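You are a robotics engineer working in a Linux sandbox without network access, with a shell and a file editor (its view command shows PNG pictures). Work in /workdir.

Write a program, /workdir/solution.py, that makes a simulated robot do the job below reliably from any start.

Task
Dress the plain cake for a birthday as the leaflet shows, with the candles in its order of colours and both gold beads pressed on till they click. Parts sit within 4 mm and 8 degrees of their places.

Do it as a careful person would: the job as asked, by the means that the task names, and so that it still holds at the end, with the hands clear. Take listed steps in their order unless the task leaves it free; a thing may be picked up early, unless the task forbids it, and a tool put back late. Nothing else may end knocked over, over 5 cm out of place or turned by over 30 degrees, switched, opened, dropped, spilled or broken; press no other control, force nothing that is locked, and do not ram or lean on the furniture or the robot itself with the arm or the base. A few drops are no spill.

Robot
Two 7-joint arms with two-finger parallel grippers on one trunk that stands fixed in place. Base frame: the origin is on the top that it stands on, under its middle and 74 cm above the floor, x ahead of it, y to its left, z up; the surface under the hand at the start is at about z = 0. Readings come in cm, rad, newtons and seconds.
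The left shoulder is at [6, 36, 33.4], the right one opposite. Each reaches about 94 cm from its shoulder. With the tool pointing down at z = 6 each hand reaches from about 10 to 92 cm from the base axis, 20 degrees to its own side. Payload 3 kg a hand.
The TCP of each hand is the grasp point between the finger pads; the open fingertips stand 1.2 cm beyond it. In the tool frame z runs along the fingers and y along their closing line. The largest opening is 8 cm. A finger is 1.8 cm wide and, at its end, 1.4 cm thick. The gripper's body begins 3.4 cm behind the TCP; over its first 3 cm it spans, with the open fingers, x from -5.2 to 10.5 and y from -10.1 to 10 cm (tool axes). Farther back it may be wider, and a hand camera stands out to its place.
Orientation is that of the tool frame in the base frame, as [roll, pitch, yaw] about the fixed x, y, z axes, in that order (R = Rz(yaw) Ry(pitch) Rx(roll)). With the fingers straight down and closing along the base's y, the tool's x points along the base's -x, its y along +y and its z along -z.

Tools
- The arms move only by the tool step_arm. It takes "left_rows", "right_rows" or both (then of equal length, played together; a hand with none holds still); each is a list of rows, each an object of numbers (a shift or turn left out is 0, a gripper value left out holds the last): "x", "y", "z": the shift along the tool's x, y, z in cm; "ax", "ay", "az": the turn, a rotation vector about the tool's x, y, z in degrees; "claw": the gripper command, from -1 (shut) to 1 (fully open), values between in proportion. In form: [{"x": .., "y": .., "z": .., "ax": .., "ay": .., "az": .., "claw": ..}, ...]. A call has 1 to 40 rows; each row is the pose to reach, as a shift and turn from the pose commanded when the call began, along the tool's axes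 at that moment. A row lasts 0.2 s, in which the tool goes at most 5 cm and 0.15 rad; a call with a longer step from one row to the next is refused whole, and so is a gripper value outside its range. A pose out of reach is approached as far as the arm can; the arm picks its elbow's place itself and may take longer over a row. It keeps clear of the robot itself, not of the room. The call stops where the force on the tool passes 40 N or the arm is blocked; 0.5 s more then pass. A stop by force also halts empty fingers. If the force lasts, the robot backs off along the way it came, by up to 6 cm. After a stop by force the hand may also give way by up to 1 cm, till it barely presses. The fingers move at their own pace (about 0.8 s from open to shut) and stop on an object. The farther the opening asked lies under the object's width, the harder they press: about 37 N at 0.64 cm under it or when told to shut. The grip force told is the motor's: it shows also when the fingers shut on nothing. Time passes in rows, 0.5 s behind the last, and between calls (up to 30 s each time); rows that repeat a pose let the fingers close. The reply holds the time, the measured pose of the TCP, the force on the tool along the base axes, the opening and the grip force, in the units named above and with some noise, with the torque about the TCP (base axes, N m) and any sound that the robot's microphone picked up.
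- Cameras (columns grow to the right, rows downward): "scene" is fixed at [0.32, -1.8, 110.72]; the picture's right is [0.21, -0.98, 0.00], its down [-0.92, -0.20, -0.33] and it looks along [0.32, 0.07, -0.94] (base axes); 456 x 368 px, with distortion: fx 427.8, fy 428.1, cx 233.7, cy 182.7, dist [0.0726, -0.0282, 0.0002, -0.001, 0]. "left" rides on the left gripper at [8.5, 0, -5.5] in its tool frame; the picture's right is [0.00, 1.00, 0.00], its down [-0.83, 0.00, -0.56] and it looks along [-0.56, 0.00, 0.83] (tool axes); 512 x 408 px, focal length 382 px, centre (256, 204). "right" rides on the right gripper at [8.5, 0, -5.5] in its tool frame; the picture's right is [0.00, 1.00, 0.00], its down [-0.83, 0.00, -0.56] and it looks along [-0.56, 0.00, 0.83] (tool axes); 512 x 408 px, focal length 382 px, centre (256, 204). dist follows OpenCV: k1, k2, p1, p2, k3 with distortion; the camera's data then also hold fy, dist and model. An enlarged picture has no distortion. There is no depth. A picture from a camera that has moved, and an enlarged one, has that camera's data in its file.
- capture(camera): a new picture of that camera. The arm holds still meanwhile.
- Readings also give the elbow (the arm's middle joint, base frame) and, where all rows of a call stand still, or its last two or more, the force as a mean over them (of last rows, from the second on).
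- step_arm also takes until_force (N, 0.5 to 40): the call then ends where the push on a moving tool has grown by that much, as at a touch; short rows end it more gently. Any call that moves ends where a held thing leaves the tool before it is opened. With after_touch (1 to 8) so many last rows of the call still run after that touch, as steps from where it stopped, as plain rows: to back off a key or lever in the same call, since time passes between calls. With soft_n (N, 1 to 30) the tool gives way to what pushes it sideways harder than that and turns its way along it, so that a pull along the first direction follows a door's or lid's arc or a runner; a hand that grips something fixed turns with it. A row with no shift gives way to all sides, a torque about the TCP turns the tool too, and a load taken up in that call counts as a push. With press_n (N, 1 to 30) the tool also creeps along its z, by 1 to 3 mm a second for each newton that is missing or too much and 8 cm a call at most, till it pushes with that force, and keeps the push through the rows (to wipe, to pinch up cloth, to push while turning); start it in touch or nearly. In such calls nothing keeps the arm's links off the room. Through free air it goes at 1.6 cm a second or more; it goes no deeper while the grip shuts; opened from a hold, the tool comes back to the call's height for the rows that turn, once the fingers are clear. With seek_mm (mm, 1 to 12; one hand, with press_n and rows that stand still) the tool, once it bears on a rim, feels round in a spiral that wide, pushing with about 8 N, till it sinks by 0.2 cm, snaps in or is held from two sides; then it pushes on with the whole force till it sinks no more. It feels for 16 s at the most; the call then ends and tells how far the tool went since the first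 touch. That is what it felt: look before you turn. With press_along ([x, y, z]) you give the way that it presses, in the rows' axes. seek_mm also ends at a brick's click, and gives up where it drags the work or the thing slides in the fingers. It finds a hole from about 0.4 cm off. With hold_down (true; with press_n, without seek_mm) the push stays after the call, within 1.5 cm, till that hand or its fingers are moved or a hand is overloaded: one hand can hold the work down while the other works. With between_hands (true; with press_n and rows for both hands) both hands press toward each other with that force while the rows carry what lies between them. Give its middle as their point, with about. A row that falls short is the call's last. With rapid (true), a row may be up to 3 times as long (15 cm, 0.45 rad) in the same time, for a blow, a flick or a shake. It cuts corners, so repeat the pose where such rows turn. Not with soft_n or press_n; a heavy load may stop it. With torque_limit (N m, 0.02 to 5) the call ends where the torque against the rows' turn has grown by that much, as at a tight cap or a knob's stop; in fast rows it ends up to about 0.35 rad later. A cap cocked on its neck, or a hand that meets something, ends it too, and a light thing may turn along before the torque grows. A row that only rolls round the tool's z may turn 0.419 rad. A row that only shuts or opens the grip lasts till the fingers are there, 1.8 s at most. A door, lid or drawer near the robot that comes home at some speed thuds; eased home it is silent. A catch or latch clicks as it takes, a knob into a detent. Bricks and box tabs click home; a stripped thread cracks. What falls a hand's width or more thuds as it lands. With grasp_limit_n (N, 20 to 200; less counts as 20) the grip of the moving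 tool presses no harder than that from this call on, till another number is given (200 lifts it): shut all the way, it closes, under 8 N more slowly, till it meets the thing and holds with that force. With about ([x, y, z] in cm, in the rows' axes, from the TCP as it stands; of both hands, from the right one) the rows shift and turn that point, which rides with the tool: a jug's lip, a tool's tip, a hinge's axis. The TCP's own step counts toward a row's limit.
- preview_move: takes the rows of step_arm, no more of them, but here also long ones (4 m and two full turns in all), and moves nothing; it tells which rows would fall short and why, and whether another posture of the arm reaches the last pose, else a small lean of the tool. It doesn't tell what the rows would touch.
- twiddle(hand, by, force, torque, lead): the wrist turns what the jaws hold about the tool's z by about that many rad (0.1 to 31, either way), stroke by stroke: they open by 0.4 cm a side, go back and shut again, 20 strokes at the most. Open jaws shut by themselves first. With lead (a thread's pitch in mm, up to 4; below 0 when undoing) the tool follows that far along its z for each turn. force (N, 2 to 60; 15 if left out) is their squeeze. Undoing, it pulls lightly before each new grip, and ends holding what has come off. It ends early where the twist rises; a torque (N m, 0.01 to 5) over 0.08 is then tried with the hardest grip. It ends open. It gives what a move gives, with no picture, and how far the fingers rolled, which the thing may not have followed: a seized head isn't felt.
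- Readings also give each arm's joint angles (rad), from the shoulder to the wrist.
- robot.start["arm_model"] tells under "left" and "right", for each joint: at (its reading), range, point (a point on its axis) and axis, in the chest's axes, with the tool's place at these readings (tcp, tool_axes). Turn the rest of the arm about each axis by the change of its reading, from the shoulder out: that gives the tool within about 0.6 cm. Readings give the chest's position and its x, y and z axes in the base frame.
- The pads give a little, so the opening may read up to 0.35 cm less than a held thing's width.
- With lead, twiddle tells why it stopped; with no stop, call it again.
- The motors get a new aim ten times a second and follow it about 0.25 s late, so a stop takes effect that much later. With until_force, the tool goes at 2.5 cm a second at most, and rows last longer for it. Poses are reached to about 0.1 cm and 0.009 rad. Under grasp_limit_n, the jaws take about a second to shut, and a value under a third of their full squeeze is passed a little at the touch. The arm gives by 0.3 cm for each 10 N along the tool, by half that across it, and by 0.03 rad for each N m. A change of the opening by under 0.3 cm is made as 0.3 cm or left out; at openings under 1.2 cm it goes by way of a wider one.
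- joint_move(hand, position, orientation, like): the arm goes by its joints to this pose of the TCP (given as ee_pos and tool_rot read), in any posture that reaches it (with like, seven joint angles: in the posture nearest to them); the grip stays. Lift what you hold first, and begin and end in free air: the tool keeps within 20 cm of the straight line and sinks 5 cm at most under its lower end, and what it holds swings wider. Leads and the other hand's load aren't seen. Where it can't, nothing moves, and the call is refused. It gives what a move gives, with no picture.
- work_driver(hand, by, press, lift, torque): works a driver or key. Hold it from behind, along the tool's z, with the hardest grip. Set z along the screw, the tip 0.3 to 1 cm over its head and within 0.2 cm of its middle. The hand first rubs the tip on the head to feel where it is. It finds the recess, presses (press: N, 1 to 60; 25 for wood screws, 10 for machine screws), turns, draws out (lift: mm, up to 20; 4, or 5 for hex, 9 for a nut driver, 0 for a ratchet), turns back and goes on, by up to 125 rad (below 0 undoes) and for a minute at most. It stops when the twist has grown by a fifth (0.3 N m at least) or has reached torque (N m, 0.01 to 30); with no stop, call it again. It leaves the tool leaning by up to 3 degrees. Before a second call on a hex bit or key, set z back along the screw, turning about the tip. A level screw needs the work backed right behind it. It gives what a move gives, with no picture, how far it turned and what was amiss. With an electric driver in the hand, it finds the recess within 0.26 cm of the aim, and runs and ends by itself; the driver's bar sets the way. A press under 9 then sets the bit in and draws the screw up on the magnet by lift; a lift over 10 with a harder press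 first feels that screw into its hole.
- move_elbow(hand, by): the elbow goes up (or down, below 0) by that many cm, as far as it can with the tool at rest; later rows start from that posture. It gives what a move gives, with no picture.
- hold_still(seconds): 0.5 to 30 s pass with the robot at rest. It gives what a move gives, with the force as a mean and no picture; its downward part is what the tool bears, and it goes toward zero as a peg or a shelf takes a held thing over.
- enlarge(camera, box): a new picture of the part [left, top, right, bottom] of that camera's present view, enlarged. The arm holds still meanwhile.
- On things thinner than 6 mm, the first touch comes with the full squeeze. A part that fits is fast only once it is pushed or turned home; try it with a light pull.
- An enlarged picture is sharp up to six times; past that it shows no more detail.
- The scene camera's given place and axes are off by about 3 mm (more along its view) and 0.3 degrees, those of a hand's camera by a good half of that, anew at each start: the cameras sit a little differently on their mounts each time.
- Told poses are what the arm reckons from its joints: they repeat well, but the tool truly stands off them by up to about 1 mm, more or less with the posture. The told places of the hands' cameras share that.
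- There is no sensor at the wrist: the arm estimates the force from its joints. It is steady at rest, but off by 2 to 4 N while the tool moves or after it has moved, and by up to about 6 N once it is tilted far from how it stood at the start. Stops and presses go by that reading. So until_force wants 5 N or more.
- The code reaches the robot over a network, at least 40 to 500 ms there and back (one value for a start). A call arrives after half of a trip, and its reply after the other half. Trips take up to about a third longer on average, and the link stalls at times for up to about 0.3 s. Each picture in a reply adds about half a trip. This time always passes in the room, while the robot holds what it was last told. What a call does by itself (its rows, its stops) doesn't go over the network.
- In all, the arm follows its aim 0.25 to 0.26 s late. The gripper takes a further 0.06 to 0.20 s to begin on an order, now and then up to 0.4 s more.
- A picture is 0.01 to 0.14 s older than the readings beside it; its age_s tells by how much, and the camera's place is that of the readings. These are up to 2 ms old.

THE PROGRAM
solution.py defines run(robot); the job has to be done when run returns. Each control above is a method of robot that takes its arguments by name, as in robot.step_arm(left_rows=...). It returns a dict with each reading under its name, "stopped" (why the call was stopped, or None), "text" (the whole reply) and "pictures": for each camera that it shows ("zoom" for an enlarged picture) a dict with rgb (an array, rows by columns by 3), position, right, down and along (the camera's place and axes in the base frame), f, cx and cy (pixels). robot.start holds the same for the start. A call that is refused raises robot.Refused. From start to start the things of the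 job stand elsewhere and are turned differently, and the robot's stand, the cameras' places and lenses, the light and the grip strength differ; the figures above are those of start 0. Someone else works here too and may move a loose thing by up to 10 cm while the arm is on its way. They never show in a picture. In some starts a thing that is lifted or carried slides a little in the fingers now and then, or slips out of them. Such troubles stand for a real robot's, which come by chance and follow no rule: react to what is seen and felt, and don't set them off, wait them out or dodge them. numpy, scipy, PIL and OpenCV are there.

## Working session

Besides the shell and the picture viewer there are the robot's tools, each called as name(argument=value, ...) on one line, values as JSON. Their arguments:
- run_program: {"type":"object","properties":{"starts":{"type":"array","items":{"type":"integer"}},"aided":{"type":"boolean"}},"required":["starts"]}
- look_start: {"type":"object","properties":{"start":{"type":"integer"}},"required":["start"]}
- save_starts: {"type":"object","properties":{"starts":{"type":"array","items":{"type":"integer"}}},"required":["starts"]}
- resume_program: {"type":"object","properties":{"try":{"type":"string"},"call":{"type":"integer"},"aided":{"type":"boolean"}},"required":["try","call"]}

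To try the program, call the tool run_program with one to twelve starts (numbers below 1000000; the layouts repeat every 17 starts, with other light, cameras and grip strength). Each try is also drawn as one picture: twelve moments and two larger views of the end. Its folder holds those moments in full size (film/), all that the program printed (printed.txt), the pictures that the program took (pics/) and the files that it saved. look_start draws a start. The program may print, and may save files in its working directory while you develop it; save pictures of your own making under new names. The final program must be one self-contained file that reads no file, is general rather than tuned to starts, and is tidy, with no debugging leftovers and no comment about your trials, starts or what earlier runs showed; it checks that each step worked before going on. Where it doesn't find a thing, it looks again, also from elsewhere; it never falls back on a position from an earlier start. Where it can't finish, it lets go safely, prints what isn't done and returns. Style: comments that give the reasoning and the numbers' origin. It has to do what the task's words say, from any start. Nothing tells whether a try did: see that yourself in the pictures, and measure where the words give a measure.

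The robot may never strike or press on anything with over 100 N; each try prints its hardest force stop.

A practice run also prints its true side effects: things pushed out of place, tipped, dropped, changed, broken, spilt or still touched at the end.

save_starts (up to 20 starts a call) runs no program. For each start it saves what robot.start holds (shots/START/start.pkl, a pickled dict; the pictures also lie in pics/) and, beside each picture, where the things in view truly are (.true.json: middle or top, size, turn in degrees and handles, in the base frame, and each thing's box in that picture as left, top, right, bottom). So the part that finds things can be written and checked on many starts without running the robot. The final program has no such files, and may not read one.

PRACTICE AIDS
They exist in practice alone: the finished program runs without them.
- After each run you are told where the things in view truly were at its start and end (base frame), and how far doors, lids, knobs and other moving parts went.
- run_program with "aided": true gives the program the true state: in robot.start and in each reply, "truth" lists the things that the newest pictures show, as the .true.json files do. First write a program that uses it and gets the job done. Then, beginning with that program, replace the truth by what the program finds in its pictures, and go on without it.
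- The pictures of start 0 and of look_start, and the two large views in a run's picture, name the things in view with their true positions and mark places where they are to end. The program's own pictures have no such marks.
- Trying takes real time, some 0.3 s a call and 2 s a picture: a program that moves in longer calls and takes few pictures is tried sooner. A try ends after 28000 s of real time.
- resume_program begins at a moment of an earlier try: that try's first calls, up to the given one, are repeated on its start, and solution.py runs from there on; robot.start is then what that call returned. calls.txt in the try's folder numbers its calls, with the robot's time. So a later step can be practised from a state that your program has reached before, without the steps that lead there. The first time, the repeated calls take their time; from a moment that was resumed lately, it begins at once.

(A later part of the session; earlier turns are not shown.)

```bash
cd /workdir; cat src/p8_job.py
```

```text
# ---------------------------------------------------------------- the job

class Place:
    """Where one part belongs: in a hole of the cake, or on the parts that fill other places."""

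    def __init__(self, name, kind, colour=None, hole=None, on=(), after=()):
        self.name, self.kind, self.colour, self.hole, self.on = name, kind, colour or kind.colours[0], hole, on
        self.needs, self.part = [*on, *after], None

    def marks(self, scene):
        """The things whose poses fix this place."""
        return [place.part for place in self.on] or [scene.cake]

    def mouths(self, scene):
        """The points at which the part first meets what takes it."""
        if self.on:
            return np.array([apply(part.estimate.T, EZ * part.kind.shape.solids[0].high[2])
                             for part in self.marks(scene)])
        return apply(scene.cake.estimate.T, [(*self.hole, CAKE_TOP)])

    def goal(self, scene):
        mouths = self.mouths(scene)
        along = mouths[-1] - mouths[0] if len(mouths) > 1 else scene.cake.estimate.T[:3, 0]
        return pose(mouths.mean(0) - EZ * self.kind.entry, turn_z(np.arctan2(along[1], along[0])))

    def holds(self, scene, part):
        """Whether a part sits here. In its hole it slides home by itself; out of it, it leans or is over 1 cm high."""
        near = norm(part.estimate.centre - apply(self.goal(scene), self.kind.shape.centre)) < 0.6
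        return near and (part.clicked if self.kind is BEAD else angle_between(part.estimate.T[:3, 2], EZ) < 8 * DEG)

    def is_bare(self, scene, view):
        """Whether the pink ring shows that a holder would cover. By its edges alone it passes for the holder's cup."""
        if self.kind is not HOLDER:
            return False
        ring = apply(scene.cake.estimate.T, circle_edges((*self.hole, CAKE_TOP), 0.68, 0.1, 1, 0)[:, :3])
        seen = [nearest_colour(tint_at(view, point[None]), ('white', 'pink', *CANDLE_COLOURS)) for point in ring]
        return seen.count('pink') > len(seen) / 6

    def expected(self, scene, depth_doubt):
        """Where a part that sits here must be, give or take the fit's play and the arm's error."""
        goal = self.goal(scene)
        return Estimate.about(self.kind.shape, goal, (0.08, 0.08, depth_doubt), np.array([0.5, 0.5, 0.3]) * DEG,
                              pivot=goal[:3, 3] + EZ * self.kind.entry)


class Job:
    # Places on the table to look down on. The first three show its middle and both sides; the rest, its fringes.
    OUTLOOKS = [np.array((x, y, 0.0)) for x, y in ((36, 0), (36, -30), (36, 30), (22, -12), (22, 12), (48, -42),
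                                                   (48, 42), (24, -54), (24, 54), (44, 0))]
    ROUNDS = 14     # steps (picks, hand-overs, tries to place) that one part may take

    def __init__(self, robot):
        self.arms = {side: Arm(robot, side) for side in SHOULDER}
        self.scene, self.places = Scene(robot.start['pictures']['scene']['position']), []
        self.shunned = []       # the (side, tool pose) pairs that have been tried for the present place
        self.refuted = []       # the (kind, centre) pairs of finds that a closer look has not borne out
        self.last_seen, self.cake_in_doubt = None, False

    # ------------------------------------------------------------ getting about

    def travel(self, arm, joints, make_room=True):
        """Takes an arm through free air; the other one first gets out of its way."""
        other = self.arms[OTHER[arm.side]]
        if make_room:
            self.travel(other, parked_joints(other.side), make_room=False)
        if apart(arm.side, arm.joints, joints) < 1:
            return
        for tries_left in range(5, -1, -1):
            try:
                for stop in Router(arm, joints, self.scene.world() + other.body()).stops():
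                    arm.swing(stop)
                    self.check_load(arm)
                break
            except Blocked as blocked:
                if arm.is_at(forward(arm.side, joints)[0]):
                    break
                self.scene.barred.append((arm.side, blocked.joints))
                if not tries_left or not self.scene.world().allows(arm.side, joints):
                    raise
        arm.rest()
        self.check_load(arm)

    def check_load(self, arm):
        """If the part has slipped out, it is noted as lying somewhere below the hand."""
        if arm.has_lost():
            part = arm.let_go(arm.grip.opening)
            self.lose(part, part.estimate.centre)
            raise Trouble(f'the {part.kind.name} slipped out of the hand')

    def lose(self, part, near):
        self.scene.parts = [other for other in self.scene.parts if other is not part]
        self.last_seen = self.scene.surface(near)

    def refute(self, part):
        """A part has been moved, or it never was one. Others are looked for before the same find counts again."""
        self.refuted.append((part.kind, part.estimate.centre))
        self.lose(part, part.estimate.centre)

    def go_look(self, target, distance, slants, facing=None, without=None):
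        """Brings a free hand's camera to look at a target, and returns that arm."""
        free = [arm for arm in self.arms.values() if not arm.part]
        arm, joints = viewpoint(free, self.scene.world(without), target, distance, slants, facing)
        self.travel(arm, joints)
        return arm

    # ------------------------------------------------------------ finding things

    def find_leaflet(self):
        """Finds the leaflet, which stands at the back of the table, and returns the candles' colours in its order."""
        for y in (0, 20, -20, 40, -40):
            arm = self.go_look(np.array([42, y, 27.0]), 30, (42, 35), facing=np.pi)
            view = arm.picture()
            arm.calibrate(view)
            guesses = [Estimate.about(LEAFLET, pose((x, y + dy, 0.8), turn_z((yaw - 90) * DEG) @ turn(EX * LEAFLET_LEAN)),
                                      (1, 2.5, 0.1), (0.005, 0.005, 2 * DEG))
                       for x in range(40, 59, 3) for dy in (-16, -8, 0, 8, 16) for yaw in (-8, -4, 0, 4, 8)]
            self.scene.leaflet = fit = best_fits(guesses, view, 6)[0]
            drawn = apply(fit.T, DRAWN_CANDLES)
            if fit.support > 0.35 and view.shows(view.project(drawn), 20).all():
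                view = arm.picture(drawn, 8)
                fit = fit.loosened(0.1).fitted([view])
                stroke = np.outer(np.linspace(-0.5, 0.5, 11), EY)
                readings = []
                # The strokes are 4 mm wide, so a few sideways shifts are tried and the clearest reading is kept.
                for shift in np.linspace(-0.2, 0.2, 9):
                    seen = np.array([tint_at(view, apply(fit.T, at + stroke + EX * shift)) for at in DRAWN_CANDLES])
                    match = (seen - seen.mean(0)) @ unit([TINTS[colour] for colour in CANDLE_COLOURS]).T
                    order = linear_sum_assignment(-match)[1]
                    readings.append((match[range(5), order].min(), [CANDLE_COLOURS[i] for i in order]))
                clarity, order = max(readings)
                if clarity > 0.1:
                    return order
            self.scene.leaflet = None
        raise Trouble('the leaflet could not be read')

    def look_for_cake(self, arm, view):
        middle = rosette_ring(view)
        return self.scene.fit_cake(arm.picture([middle + EZ * CAKE_TOP], 9), middle)

    def find_cake_again(self):
        for place in [self.scene.cake.estimate.centre] + self.OUTLOOKS[:3]:
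            arm = self.go_look(place, 50, (0, 15, 30))
            if self.look_for_cake(arm, arm.picture()):
                return
        raise Trouble('the cake cannot be found')

    def find_board(self, near):
        arm = self.go_look(near, 50, (0, 10, 20))
        for T, half in patches(arm.picture(), 'teal', 0.8, 1):
            if half.min() > 11 and norm(T[:2, 3] - near[:2]) < 20:
                if board := self.scene.fit_board(arm.picture([T[:3, 3]], 16), T):
                    # What stands in a rack shows best from the side.
                    slots, T = apply(self.scene.boards[board], board.slots) + EZ * 5, self.scene.boards[board]
                    arm = self.go_look(slots.mean(0), 38, (30, 20, 40, 10), np.arctan2(-T[1, 1], -T[0, 1]))
                    return self.scene.take_stock(arm.picture(slots, 7), board)

    def find_tray(self, near):
        arm = self.go_look(near, 45, (0, 10, 20))
        for T, half in patches(arm.picture(), 'blue', TRAY_TOP, 3)[:1]:
            self.scene.fit_tray(arm.picture([T[:3, 3] + EZ * TRAY_TOP], 11), T)

    def survey(self):
        """Finds the cake, the tray and the boards with what stands in their racks."""
        for count, place in enumerate(self.OUTLOOKS):
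            if count >= 3 and self.scene.cake and len(self.scene.boards) == len(BOARDS):
                return
            arm = self.go_look(place, 55, (0, 10, 20))
            view = arm.picture()
            arm.calibrate(view)
            if not self.scene.cake:
                self.look_for_cake(arm, view)
            for T, half in patches(view, 'teal', 0.8, 1):
                if half.min() > 5 and all(norm(T[:3, 3] - known[:3, 3]) > 16 for known in self.scene.boards.values()):
                    self.find_board(T[:3, 3])
            for T, half in patches(view, 'blue', TRAY_TOP, 3)[:1] if self.scene.tray is None else ():
                self.find_tray(T[:3, 3])
        if not self.scene.cake:
            raise Trouble('the cake cannot be found')

    def missing(self):
        """The kind and colour of each part that the job needs and whose whereabouts are not known."""
        wanted = [(place.kind, place.colour) for place in self.places]
        for part in self.scene.parts + [arm.part for arm in self.arms.values() if arm.part]:
            if (part.kind, part.colour) in wanted:
                wanted.remove((part.kind, part.colour))
        return wanted

    def search(self, outlooks, cake_weight):
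        """Looks down from one place after another till no loose part is missing."""
        for place, height, slants in outlooks:
            if not self.missing():
                return
            try:
                arm = self.go_look(place, height, slants)
            except Trouble:
                continue
            view = arm.picture()
            for colour in dict.fromkeys(colour for _, colour in self.missing()):
                for spot in itertools.islice(self.scene.spots(view, colour, cake_weight), 8):
                    kinds = dict.fromkeys(kind for kind, wanted in self.missing() if wanted == colour)
                    if not kinds:
                        break
                    self.examine(arm, spot, kinds, colour)

    def examine(self, arm, spot, kinds, colour):
        view = arm.picture([spot + EZ], 2.5 * max(kind.shape.reach for kind in kinds))
        fit, kind = max(((self.scene.identify(view, kind, spot)[0], kind) for kind in kinds),
                        key=lambda entry: entry[0].evidence)
        # From above, a holder has much the outline of a bead. A banner is too thin to show its colour, but unique.
        inside = apply(fit.T, 0.7 * kind.skin + 0.3 * kind.shape.centre)
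        coloured = nearest_colour(tint_at(view, inside), (*kind.colours, 'white', 'wood', 'teal')) == colour
        known = self.scene.is_taken(fit.centre) or any(k is kind and norm(at - fit.centre) < 2 for k, at in self.refuted)
        if fit.support > 0.5 and fit.evidence > 1.5 and (coloured or kind is BANNER) and not known:
            self.scene.parts.append(Part(kind, colour, fit))

    def search_everywhere(self, near=None):
        """The cake is full of gleams and pink, so it is searched only near where a part was lost, or late."""
        if near is not None:
            self.search([(near, 42, (0, 10, 20)), (near, 36, (35, 25))], 0.3)
        self.search([(place, 55, (0, 10, 20)) for place in self.OUTLOOKS[2::-1] + self.OUTLOOKS[3:5]], 0)
        self.search([(place, 50, (10, 0, 20)) for place in self.OUTLOOKS], 0.3)

    def study(self, part):
        """Makes sure how a loose part lies: from above, then aslant till one reading stands out."""
        kind, centre = part.kind, part.estimate.centre
        distance = 20 + 1.5 * kind.shape.reach
        try:
            arm = self.go_look(centre, distance, (0, 10, 20, 30, 45), without=part)
        except Trouble:
            self.refute(part)
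            raise
        view = arm.picture([centre], kind.shape.reach + 2.5)
        rivals, reading = self.scene.identify(view, kind, self.scene.surface(centre), part), 1
        for turned in (0, 2, -2) if rivals[0].support > 0.45 else ():
            T = rivals[0].T
            # A banner is looked at from its flat side, anything else from its foot's.
            side = -T[:3, 2] if kind.round else T[:3, 1] * np.sign(T[:3, 1] @ (view.eye - rivals[0].centre + EX))
            facing = np.arctan2(side[1], side[0]) + turned if turned or np.hypot(*side[:2]) > 0.4 else None
            try:
                arm = self.go_look(rivals[0].centre, distance, (40, 30, 50, 20), facing, part)
            except Trouble:
                continue
            view = arm.picture([rivals[0].centre], kind.shape.reach + 1.5)
            rivals = best_fits([rival.loosened(0.12, 2 * DEG) for rival in rivals], view, 5, self.scene.screens(part))
            unlike = [rival for rival in rivals if angle_between(rival.T[:3, 2], rivals[0].T[:3, 2]) > 15 * DEG
                      and (kind.round or abs(rival.T[:3, 2] @ rivals[0].T[:3, 2]) < 0.9)]
            # Glare may wash out the banner's words, which alone tell its top from its foot.
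            reading = uprightness(view, rivals[0]) if kind is BANNER else 1
            if (rivals[0].support > 0.5 and abs(reading) > 0.28
                    and all(rivals[0].evidence > rival.evidence + 1 for rival in unlike)):
                break
        if rivals[0].support < 0.45 or self.scene.is_taken(rivals[0].centre, part):
            self.refute(part)
            raise Trouble(f'the {kind.name} is no longer where it was')
        part.estimate, part.eye = self.scene.settled(rivals[0], kind), view.eye
        # One that stands is seldom upside down, so that takes a clear reading.
        if reading < -0.25 * abs(part.estimate.T[2, 2]):
            part.estimate.T = part.estimate.T @ pose(2 * kind.shape.centre, turn_y(np.pi))

    # ------------------------------------------------------------ handling a part

    def pick(self, part, place):
        if not part.racked:
            self.study(part)
        if place.holds(self.scene, part):
            place.part, part.place = part, place
            return
        if part.clicked:
            raise Trouble('it is fast on a pole that is out of place')
        kind = part.kind
        part.origin = part.estimate.T
        part.crowded = elbow_room(self.scene.world(part), part.estimate.centre[None])[0] < 7
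< truncated lines 273-302 >
...f.check_load(arm)

    def keep_to_plan(self, arm, target, stance, opening, part=None):
        """A corrected pose may differ a little from the planned one, as long as the hand still has room."""
        shift = norm(target[:3, 3] - stance.tool[:3, 3])
        twist = Rotation.from_matrix(target[:3, :3].T @ stance.tool[:3, :3]).magnitude()
        tips, rest = self.scene.world(part).hand_room(shifted(target, EZ * 0.15)[None], opening, 1)[:, 0]
        if shift > 1 or twist > 12 * DEG or tips <= 0 or rest < -0.05:
            raise Trouble(f'the {arm.side} hand needs a new plan')

    def see_load(self, arm, view, screens):
        """Measures how the part sits in the fingers now; it may have slid or turned between the pads."""
        self.check_load(arm)
        fit = best_fits([arm.held.loosened(0.01, 0.1 * DEG).favoured(0).moved(arm.tool)], view, 1, screens)[0]
        slid = best_fits([guess.moved(arm.tool) for guess in arm.slides()], view, 8, screens)[0]
        # Of so many guesses one always suits a little better by chance. A real slide gains a sixth of the edges.
        if slid.evidence > fit.evidence + 0.13 * max(fit.exposed, slid.exposed, 8):
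            fit = slid
        if fit.support > 0.35:
            arm.held = fit.moved(inverse(arm.tool))
        return fit.support > 0.35

    def hand_over(self, giver, meeting):
        taker, part, grip = self.arms[OTHER[giver.side]], giver.part, meeting.grip
        self.travel(giver, meeting.giver)
        taker.open_to(grip.opening)
        self.travel(taker, meeting.taker, make_room=False)
        giver.rest()
        self.see_load(giver, giver.picture(), [taker.screen()])
        part.estimate, start = giver.held.moved(giver.tool).loosened(0.1), taker.tool
        try:
            for short, stray in ((2, (0.4, 8 * DEG)), (0, None)):
                view = taker.picture(apply(part.estimate.T, part.kind.shape.box), 1)
                if not part.follow(view, [giver.screen()], stray):
                    raise Trouble(f'the {part.kind.name} is not to be seen in the other hand')
                giver.held = part.estimate.moved(inverse(giver.tool))
                target = aim(start, part.kind, part.estimate.T, grip.held)
                if hand_world(giver.tool, giver.opening).hand_room(target[None], grip.opening, 1).min() <= 0:
                    raise Trouble('the hands need a new plan')
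                taker.reach(target @ pose(-EZ * short), guard=12)
            taker.shut_on(part, grip)
        except Trouble:
            taker.open_to(grip.opening)
            taker.glide(start)
            giver.rest()
            raise
        giver.let_go(giver.grip.opening)
        giver.glide(giver.tool @ pose(-EZ * BACK), 1.0)
        self.travel(giver, parked_joints(giver.side), make_room=False)

    def lay_down(self, arm, stance):
        self.travel(arm, stance.joints)
        # The guard ends the way down if the part meets the table early.
        arm.reach(shifted(stance.tool, EZ * stance.rise))
        arm.glide(stance.tool, 0.2, guard=6)
        self.check_load(arm)
        self.scene.parts.append(arm.let_go(for_leaving(arm.grip).opening))
        arm.withdraw(stance)

    def look_ahead(self, arm, place, marks, stray=None):
        """Measures the held part, and the things that fix its place, in one picture. Tells whether they are there."""
        shape = place.kind.shape
        points = np.vstack([place.mouths(self.scene), apply(arm.tool @ arm.held.T, shape.box)])
        view = arm.picture(points, 1.5) if place.on else arm.picture()
        if not self.see_load(arm, view, self.scene.screens()):
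            raise Trouble(f'the {place.kind.name} is not to be seen in the hand')
        return all([mark.follow(view, self.scene.screens(mark) + [(shape, arm.tool @ arm.held.T)], stray)
                    for mark in marks])

    def sight_place(self, arm, place, stance):
        """Finds a place exactly, from high enough for the held part not to hide it."""
        for under in place.on:
            under.part.estimate = under.expected(self.scene, 0.03)
        # A slanting camera may have to come lower to show the place at all.
        if not arm.outlook().shows(arm.outlook().project(place.mouths(self.scene)), 40).all():
            arm.reach(shifted(stance.tool, EZ * stance.rise))
        start, asides = arm.tool, [0]
        if place.kind is BANNER:
            # The camera looks along the banner, which hides the poles unless the hand steps aside.
            world = self.scene.world()
            asides = [y for y in (3.5, -3.5) if world.hand_room((start @ pose(EY * y))[None], 1, 2).min() > 1] or [0]
        for y, stray in zip(asides, (NUDGED, None)):
            if y:
                arm.reach(start @ pose(EY * y))
            if not self.look_ahead(arm, place, place.marks(self.scene), stray) and stray:
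                self.cake_in_doubt = True
                raise Trouble('its place is not where it was')

    def line_up(self, arm, place, stance):
        """Brings the part to 4 mm over its place. Returns the tool's pose at home."""
        kind = place.kind
        self.sight_place(arm, place, stance)
        # One camera tells least well how far off the part is, so a second and third try allow for that either way.
        ahead = unit((arm.tool @ MOUNT)[:3, 2] * (1, 1, 0)) * (0, 0.15, -0.15)[arm.setbacks - 1]
        for count, gap in enumerate((2.0, 0.4, 0.4, 0.4)):
            if count > 1:
                self.look_ahead(arm, place, [] if place.on else place.marks(self.scene))
            home = shifted(aim(stance.tool, kind, place.goal(self.scene), arm.held.T), ahead)
            self.keep_to_plan(arm, shifted(home, EZ * kind.slide), stance, for_leaving(arm.grip).opening)
            over = shifted(home, EZ * (kind.entry + gap))
            miss = (over - arm.tool) @ arm.held.T[:, 3]
            if count > 1 and norm(miss[:2]) < 0.05 and abs(miss[2]) < 0.2:
                break
            arm.reach(over, 1.0)
        return home

    def press_bead(self, arm, home):
        """Pushes the bead down its pole a millimetre at a time till it clicks, which takes 25 N at the most."""
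        idle, start, clicks, pushed = arm.force[2], arm.tool, arm.clicks, 0
        while arm.clicks == clicks and arm.force[2] - idle < 32 and pushed < 3.6:
            step = 0.12 if arm.force[2] - idle > 4 or arm.tool[2, 3] < home[2, 3] + 0.6 else 0.25
            arm.glide(shifted(arm.tool, -EZ * step))
            pushed += step
            # A push that builds up while the bead is still high means that it sits on the pole's end.
            if arm.force[2] - idle > 8 and arm.tool[2, 3] > home[2, 3] + BEAD.entry - 0.3:
                break
        # Pressed all the way down, it is home even if the click was not heard.
        bottomed = arm.force[2] - idle >= 32 and abs(arm.tool[2, 3] - home[2, 3]) < 0.25
        # The arm is a spring: it is eased back before the fingers open.
        arm.rise(max(pushed - (start[2, 3] - arm.tool[2, 3]), 0))
        return bottomed or arm.clicks > clicks

    def push_home(self, arm, kind, home):
        """Lowers a loosely fitting part, the first bit slowly. Once it is well in, it may slide the rest by itself."""
        idle = arm.force[2]
        for left, step, guard in ((kind.entry - 0.5, 0.08, 6), (kind.slide, 0.25, 8)):
            if arm.glide(shifted(home, EZ * left), step, guard)['stopped']:
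                break
        return arm.tool[2, 3] - home[2, 3] < 0.5 * kind.entry and arm.force[2] - idle < 10

    def insert(self, arm, place, stance):
        self.travel(arm, stance.joints)
        kind, part = place.kind, arm.part
        try:
            home = self.line_up(arm, place, stance)
            went_in = self.press_bead(arm, home) if kind is BEAD else self.push_home(arm, kind, home)
            # A part that has slipped out this close to its place may well have slid into it.
            if not went_in and not arm.has_lost():
                raise Trouble('it did not go in')
            part.clicked = went_in and kind is BEAD
            self.scene.parts.append(arm.let_go(for_leaving(arm.grip).opening))
        finally:
            arm.withdraw(stance)
        view = arm.picture(apply(place.goal(self.scene), kind.shape.box), 1.5)
        if not self.sits(view, part, place) and not part.clicked:
            raise Trouble('it is not seen to sit right')
        place.part, part.place = part, place

    def sits(self, view, part, place):
        part.estimate = place.expected(self.scene, 0.2)
        return (part.follow(view, self.scene.screens(part), (0.4, 3 * DEG)) and place.holds(self.scene, part)
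                and not place.is_bare(self.scene, view))

    def fill(self, place):
        """Gets one place filled, deciding anew after each step from what is known then."""
        self.shunned, troubles = [], []
        for _ in range(self.ROUNDS):
            try:
                self.advance(place)
                troubles.clear()
            except Trouble as trouble:
                print(f'{place.name}: {trouble}')
                troubles.append(str(trouble))
            # The same trouble five times running will not go away; it may once other parts are out of the way.
            if place.part or troubles[-5:].count(troubles and troubles[-1]) == 5:
                break
        self.empty_hands()

    def advance(self, place):
        for arm in self.arms.values():
            if arm.part:
                arm.rest()
                self.check_load(arm)
        if self.cake_in_doubt:
            self.cake_in_doubt = False
            self.find_cake_again()
        arm = next((arm for arm in self.arms.values() if arm.part), None)
        if arm is None:
            for board, T in list(self.scene.boards.items()):
                if board.kind is place.kind and (place.kind, place.colour) in self.missing():
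                    self.find_board(T[:3, 3])
            if (place.kind, place.colour) in self.missing():
                self.search_everywhere(self.last_seen)
            parts = [part for part in self.scene.parts
                     if not part.place and (part.kind, part.colour) == (place.kind, place.colour)]
            if not parts:
                self.refuted.clear()
                raise Trouble('it cannot be found')
            goal = place.goal(self.scene)[:3, 3]
            part = min(parts, key=lambda part: norm(part.estimate.centre - goal) + 8 * part.failures)
            part.failures += 1
            return self.pick(part, place)
        planner = Planner(self.scene, arm.part, place.goal(self.scene), self.shunned)
        grip = arm.grip._replace(held=arm.held.T)
        arm.setbacks += 1
        if arm.setbacks <= 3 and (stance := planner.placing(arm.side, grip)):
            self.shunned.append((arm.side, stance.tool))
            self.insert(arm, place, stance)
        elif arm.setbacks <= 3 and (meeting := planner.handing_over(arm.side, grip)):
            self.hand_over(arm, meeting)
        elif stance := planner.laying_down(arm.side, grip) or planner.laying_down(arm.side, grip, anyhow=True):
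            self.lay_down(arm, stance)
        else:
            raise Trouble('there is no way on with this grip')

    def empty_hands(self):
        """Puts down what is still held: at an open place if there is a way, or else gently straight below."""
        for arm in self.arms.values():
            if arm.part:
                planner = Planner(self.scene, arm.part, None, [])
                with contextlib.suppress(Trouble):
                    if stance := planner.laying_down(arm.side, arm.grip._replace(held=arm.held.T), anyhow=True):
                        self.lay_down(arm, stance)
            if arm.part:
                drop = arm.tool[2, 3] - self.scene.surface(arm.tool[:3, 3])[2]
                arm.glide(shifted(arm.tool, -EZ * drop), 1.0, guard=6)
                self.scene.parts.append(arm.let_go(arm.grip.opening))
                arm.rise(10)

    # ------------------------------------------------------------ the whole

    def lay_out(self, colours):
        """The places in the leaflet's order. The arc is filled from its middle, where fingers have the least room."""
        poles = [Place(f'{side} pole', POLE, hole=hole) for side, hole in zip(('left', 'right'), POLE_HOLES)]
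        banner = Place('banner', BANNER, on=poles)
        beads = [Place(f'bead on the {pole.name}', BEAD, on=[pole], after=[banner]) for pole in poles]
        holders = [Place(f'holder {i + 1}', HOLDER, hole=hole) for i, hole in enumerate(HOLDER_HOLES)]
        candles = [Place(f'{colour} candle', CANDLE, colour, on=[holder]) for colour, holder in zip(colours, holders)]
        self.places = [*poles, banner, *beads] + [row[i] for row in (holders, candles) for i in (2, 1, 3, 0, 4)]

    def inspect(self):
        """Looks at the work from up to four sides. A part that none of them shows in its place is to be done again."""
        doubtful = [place for place in self.places if place.part]
        for facing in (np.pi, 2, -2, None):
            if not doubtful:
                return
            middle = self.scene.cake.estimate.centre + EZ * 5
            arm = self.go_look(middle, 34, (45, 35, 55), facing)
            view = arm.picture([middle], 12)
            doubtful = [place for place in doubtful if not self.sits(view, place.part, place)]
            if len(doubtful) > len(self.places) / 2:
                self.find_cake_again()
        # What carries a part that is seen to sit right must sit right itself.
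        for place in doubtful[::-1]:
            if not any(place in other.needs and other.part for other in self.places):
                place.part.place = None
                place.part = None

    def dress_cake(self):
        for arm in self.arms.values():
            arm.rise(14)
        self.lay_out(self.find_leaflet())
        self.survey()
        self.search_everywhere()
        for _ in range(3):
            for place in self.places:
                if not place.part and all(other.part for other in place.needs):
                    self.fill(place)
            self.inspect()
            if all(place.part for place in self.places):
                return

    def finish(self):
        """Lets go of everything, clears the hands and tells what is not done."""
        with contextlib.suppress(Trouble):
            self.empty_hands()
        for arm in self.arms.values():
            with contextlib.suppress(Trouble):
                self.travel(arm, parked_joints(arm.side), make_room=False)
        undone = [place.name for place in self.places if not place.part] if self.places else ['everything']
        print('Not done: ' + ', '.join(undone) if undone else 'The cake is dressed.')


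def run(robot):
    job = Job(robot)
    try:
        job.dress_cake()
    except Trouble as trouble:
        print('Stopped:', trouble)
    finally:
        job.finish()
```

```bash
cd /workdir; sed -n 268,306p src/p8_job.py; cat src/p5_arm.py; sed -n 225,245p src/p3_body.py; sed -n 1,22p src/p4_parts.py
```

```text
        if part.clicked:
            raise Trouble('it is fast on a pole that is out of place')
        kind = part.kind
        part.origin = part.estimate.T
        part.crowded = elbow_room(self.scene.world(part), part.estimate.centre[None])[0] < 7
        planner = Planner(self.scene, part, place.goal(self.scene), self.shunned)
        # A part that is hemmed in gets a rough grip only at the second time of asking; its neighbours may go first.
        plan = planner.picking() or (part.failures > 1 and not part.racked and planner.rough_picking())
        if not plan:
            raise Trouble(f'there is no way to take the {kind.name}')
        side, grip, stance = plan
        arm = self.arms[side]
        self.shunned.append((side, stance.tool))
        self.travel(arm, stance.joints)
        arm.open_to(grip.opening)
        try:
            for above, stray in ((stance.rise, NUDGED), (0, None)):
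                view, screens = arm.picture(apply(part.estimate.T, kind.shape.box), 1), self.scene.screens(part)
                # From some heights a finger hides a small part; that picture then tells nothing.
                if part.estimate.in_view(view, screens)[3].sum() > 2 and not part.follow(view, screens, stray):
                    if part.racked:
                        self.lose(part, part.estimate.centre)
                    raise Trouble(f'the {kind.name} has moved')
                target = aim(stance.tool, kind, part.estimate.T, grip.held)
                self.keep_to_plan(arm, target, stance, grip.opening, part)
                arm.reach(shifted(target, EZ * above))
            arm.shut_on(part, grip)
            part.racked = False
            self.scene.parts.remove(part)
        except Trouble:
            arm.open_to(grip.opening)
            raise
        finally:
            arm.withdraw(stance)
        self.check_load(arm)

    def keep_to_plan(self, arm, target, stance, opening, part=None):
        """A corrected pose may differ a little from the planned one, as long as the hand still has room."""
        shift = norm(target[:3, 3] - stance.tool[:3, 3])
# ---------------------------------------------------------------- one arm

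# Edges of the fully open finger on the +y side that its camera sees, in the tool frame.
FINGER_EDGES = [np.array(chain) for chain in (
    [(0.73, 5.48, 1.05), (0.73, 5.01, 1.05), (0.58, 4, 1.14), (0.26, 4, 1.16)],
    [(-0.2, 4, 1.16), (-0.52, 4.01, 1.16), (-0.72, 4, 1.05), (-0.87, 4, 0.82), (-0.89, 4, 0.5)],
    [(-0.88, 4, 0.05), (-0.88, 4.01, -0.59)],
    [(0.87, 4.94, 0.81), (0.88, 4.94, -0.57)],
    [(0.88, 5.42, 0.78), (0.87, 5.44, -0.34)])]
FINGERS = Shape((0, 0, 0), 0.06, 0.08, chains=FINGER_EDGES + [chain * (1, -1, 1) for chain in FINGER_EDGES])


class Arm:
    """One arm with its gripper and camera."""

    def __init__(self, robot, side):
        self.robot, self.side = robot, side
        self.part = self.grip = self.held = None     # what it carries, how, and its estimate in the tool frame
        self.setbacks = 0                            # steps that have failed in this grip
        self.down = EZ                               # which way was down, in the tool frame, as the fingers shut
        self.clicks = 0                              # how many have been heard during its calls
        self.mount, self.finger_views = MOUNT, []
        self.read(robot.start)
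        self.plain = self.view_of(robot.start['pictures'][side])
        self.calibrate(self.plain)

    def read(self, reply):
        def reading(name):
            return np.array(reply[f'{self.side}_{name}'], float)
        self.tool = pose(reading('ee_pos'), Rotation.from_euler('xyz', reading('tool_rot')).as_matrix())
        self.joints, self.force, self.opening = reading('joint angles'), reading('wrist_force'), reading('gripper_width')
        return reply

    def call(self, control, **arguments):
        try:
            reply = control(**arguments)
        except self.robot.Refused as refusal:
            raise Trouble(f'the {self.side} arm refused: {refusal}') from refusal
        self.clicks += bool(re.search(r'heard.*(snap|click)', reply['text']))
        return self.read(reply)

    def rest(self):
        return self.call(self.robot.hold_still, seconds=0.5)

    def joint_move(self, joints):
        """Returns the reply, or None if the robot refuses."""
        tool = forward(self.side, joints)[0]
        with contextlib.suppress(Trouble):
            return self.call(self.robot.joint_move, hand=self.side, like=joints.tolist(), position=tool[:3, 3].tolist(),
                             orientation=Rotation.from_matrix(tool[:3, :3]).as_euler('xyz').tolist())
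        return None

    def swing(self, joints):
        """To these joint angles, through free air. A way that is refused as a whole is tried in halves."""
        start, reply = self.joints, self.joint_move(joints)
        if reply is None and apart(self.side, start, joints) > 12:
            self.swing((start + joints) / 2)
            return self.swing(joints)
        # Rows may come closer to the robot itself than a move by the joints, but the arm then picks its own posture.
        reply = reply or self.glide(forward(self.side, joints)[0], guard=12)
        if 'left the tool' in (reply['stopped'] or ''):
            raise Trouble(f'the {self.side} hand has lost hold')
        if reply['stopped']:
            joints = self.joints
            self.joint_move(start)
        if reply['stopped'] or apart(self.side, self.joints, joints) > 4:
            raise Blocked(self.side, joints)

    def is_at(self, tool):
        return norm(apply(self.tool - tool, 8 * np.eye(3)), axis=1).max() < 0.8

    def glide(self, target, step=2.0, guard=None):
        """Straight to a pose, step cm a row, stopping at guard N. Returns the reply.

        The rows count from the commanded pose but are worked out from the measured one, so the arm's lag cancels.
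        """
        change = inverse(self.tool) @ target
        move = np.concatenate([change[:3, 3], Rotation.from_matrix(change[:3, :3]).as_rotvec() / DEG])
        count = int(np.clip(np.ceil(max(norm(move[:3]) / step, norm(move[3:]) / 4)), 1, 39))
        rows = [dict(zip(('x', 'y', 'z', 'ax', 'ay', 'az'), (move * min(i / count, 1)).tolist()))
                for i in range(1, count + 2)]
        limit = {'until_force': guard} if guard else {}
        return self.call(self.robot.step_arm, **{f'{self.side}_rows': rows}, **limit)

    def reach(self, target, step=2.0, guard=10):
        """The same, where nothing should be in the way."""
        reply = self.glide(target, step, guard)
        if reply['stopped'] or norm(self.tool[:3, 3] - target[:3, 3]) > 0.3:
            raise Trouble(f'the {self.side} hand fell short')

    def rise(self, height):
        self.glide(shifted(self.tool, EZ * height), 1.0)

    def withdraw(self, stance):
        """Back to free air by the planned way, from wherever on that way the hand is."""
        below = stance.tool[2, 3] + stance.rise - self.tool[2, 3]
        if below > 0:
            self.rise(below)
        self.glide(shifted(self.tool, stance.away * max(1 + min(below, 0) / (stance.away[2] + 1e-9), 0)))

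    def open_to(self, opening):
        if abs(opening - self.opening) > 0.15:
            self.call(self.robot.step_arm, **{f'{self.side}_rows': [{'claw': float(opening) / 4 - 1}] * 2})

    def shut_on(self, part, grip):
        """Shuts the fingers and tells by their opening whether they hold the part as planned."""
        self.call(self.robot.step_arm, **{f'{self.side}_rows': [{'claw': -1.0}] * 3}, grasp_limit_n=part.kind.squeeze)
        if grip.rough:
            grip = grip._replace(held=part.kind.centred(grip.held), width=max(self.opening, 0.5))
        # The pads give, so the opening may read up to 0.35 cm less than the part's width.
        if not -min(0.35, grip.width / 2) < self.opening - grip.width < 0.25:
            raise Trouble(f'the fingers did not close on the {part.kind.name} as planned')
        # The pads leave it free only to shift between them and to turn about their closing line.
        self.part, self.grip, self.setbacks, self.down = part, grip, 0, -self.tool[2, :3]
        self.held = Estimate.about(part.kind.shape, grip.held, (0.06, 0.02, 0.06),
                                   np.array([0.5, part.kind.swivel, 0.5]) * DEG, PADS)

    def slides(self):
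        """Guesses at how the part may have slid: by its weight at the pick or now, or pushed back; and swivelled."""
        held, swivel = self.held, self.part.kind.swivel * DEG
        for down, far, step in itertools.product((self.down, -self.tool[2, :3]), (-0.7, 0, 0.7, 1.4), range(-4, 5)):
            way = down * (1, 0, 1)
            T = pose(PADS + way * far, turn_y(3.3 * step * swivel)) @ shifted(held.T, -PADS)
            guess = Estimate.about(held.shape, T, (0.08, 0.02, 0.08), (0.5 * DEG, 1.7 * swivel, 0.5 * DEG), PADS)
            guess.spread = np.column_stack([guess.spread, np.append(0.3 * way, np.zeros(3))])
            yield guess.loosened(0.005).favoured(-0.2 * abs(far) - 0.05 * abs(step))

    def let_go(self, opening):
        """Opens the fingers and returns the part, placed where it was."""
        part, self.part = self.part, None
        part.estimate = self.held.moved(self.tool)
        self.open_to(opening)
        return part

    def has_lost(self):
        return self.part is not None and self.opening < self.grip.width / 2

    def load_balls(self):
        return moved_balls(self.held.T, self.part.kind.balls) if self.part else np.zeros((0, 4))

    def body(self):
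        """The arm as something in the other arm's way."""
        balls = np.vstack([forward(self.side, self.joints)[1], moved_balls(self.tool, self.load_balls())])
        return hand_world(self.tool, self.opening) + World(balls=balls)

    def screen(self):
        return Shape((0, 0, -5), 1, 1, [Block(*box) for box in hand_boxes(self.opening)[:8]]), self.tool

    def view_of(self, picture):
        axes = Rotation.from_matrix(np.column_stack([picture[k] for k in ('right', 'down', 'along')])).as_matrix()
        # The camera's told place is a steadier reading of the tool's than ee_pos.
        self.tool = pose(picture['position'], axes) @ inverse(MOUNT)
        return View(picture['rgb'], self.tool @ self.mount, picture['f'], (picture['cx'] - 0.5, picture['cy'] - 0.5),
                    [self.screen()])

    def outlook(self):
        """The camera as it stands now, for working out what it would show."""
        return View(self.plain.rgb, self.tool @ self.mount, self.plain.f, self.plain.middle)

    def picture(self, points=None, margin=0.0):
        """A new view; enlarged round the points, with that margin in cm, where this gains detail."""
        if points is not None:
            plain = self.outlook()
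            pixels, border = plain.project(points), margin * plain.pixels_per_cm(np.mean(points, 0))
            low, high = (np.clip(p, 0, plain.size) for p in (pixels.min(0) - border, pixels.max(0) + border))
            size = plain.size * max(((high - low) / plain.size).max(), 1 / 5)
            if size[0] < 0.8 * plain.size[0]:
                low = np.clip((low + high - size) / 2, 0, plain.size - size)
                box = np.round([*low, *(low + size)]).astype(int).tolist()
                return self.view_of(self.robot.enlarge(camera=self.side, box=box)['pictures']['zoom'])
        return self.view_of(self.robot.capture(camera=self.side)['pictures'][self.side])

    def calibrate(self, view):
        """Finds how the camera sits on its mount from the open fingers in this and earlier plain views."""
        if self.opening < 7.9 or len(self.finger_views) >= 4:
            return
        own = View(view.rgb, MOUNT, view.f, view.middle)
        # The camera may sit 6 mm off its told place, more than the edges are apart, so many guesses are tried.
        guesses = [Estimate.about(FINGERS, pose((x, 0, z)), 0.15, 0.25 * DEG)
                   for x, z in itertools.product(np.linspace(-0.6, 0.6, 5), repeat=2)]
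        fit = max(best_fits(guesses, own, len(guesses)), key=lambda fit: fit.support)
        # Laid on the wrong edges, the model gets a support of about a half.
        if fit.support > 0.64:
            self.finger_views.append(own)
            self.mount = inverse(Estimate.about(FINGERS, fit.T, 0.15, 0.25 * DEG).fitted(self.finger_views).T) @ MOUNT


            gaps = np.maximum(points.min((0, 1)) - self.balls[:, :3], self.balls[:, :3] - points.max((0, 1)))
            balls = self.balls[gaps.max(1) < self.balls[:, 3] + cap + 1].astype(np.float32)
            to_balls = room_to_hand(apply(inverse(tools[i]).astype(np.float32), balls[:, :3]), openings[i])
            rooms[0, i] = room[:, FINGERTIPS].min(1)
            rooms[1, i] = np.min([room[:, ~FINGERTIPS].min(1), (to_balls - balls[:, 3]).min(1, initial=cap),
                                  room_to_shoulders(points[:, HAND_BODY]).min(1)], 0)
        return np.minimum(rooms, cap)

    def in_sight(self, eye, point, beyond):
        """Whether the line from the eye is free up to that far before the point."""
        return self.room(along_line(point + unit(eye - point) * beyond, eye, 0.5), 1).min() > 0.2


def hand_world(tool, opening):
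    return World([Prism(tool, low, high) for low, high in hand_boxes(opening)])


# ---------------------------------------------------------------- the things of the job
# All sizes are measured from the things. Each has z up and its origin under its middle, as it is to stand.

# Colours as (log red / green, log green / blue), which light and shade leave nearly unchanged.
TINTS = {'white': (0, 0), 'gold': (0.25, 0.9), 'pink': (0.45, -0.15), 'teal': (-0.45, 0.03), 'wood': (0.13, 0.21),
         'red': (0.85, 0.07), 'yellow': (0.16, 0.97), 'green': (-0.75, 0.55), 'blue': (-0.57, -0.54),
         'purple': (0.31, -0.65)}
CANDLE_COLOURS = ('red', 'yellow', 'green', 'blue', 'purple')


def cake_top(solids=()):
    """The pink rings round the cake's holes, and what stands on it."""
    rings = [((*hole, 7.52), radius) for hole in POLE_HOLES + HOLDER_HOLES for radius in (0.83, 0.52)]
    return Shape((0, 0, CAKE_TOP), 0.08, 0.15, solids, circles=rings)


def rectangle(x0, x1, y0, y1, z):
    return [(x0, y0, z), (x1, y0, z), (x1, y1, z), (x0, y1, z), (x0, y0, z)]


POLE_PROFILE = [
    (0, 0, 0, 0), (0.1, 0, 0.5, 0), (0.3, 0.6, 0, 0), (0.3, 2.3, 0.3, 0), (0.75, 2.3, 0.6, 0), (0.75, 2.6, 0.6, 0),
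```

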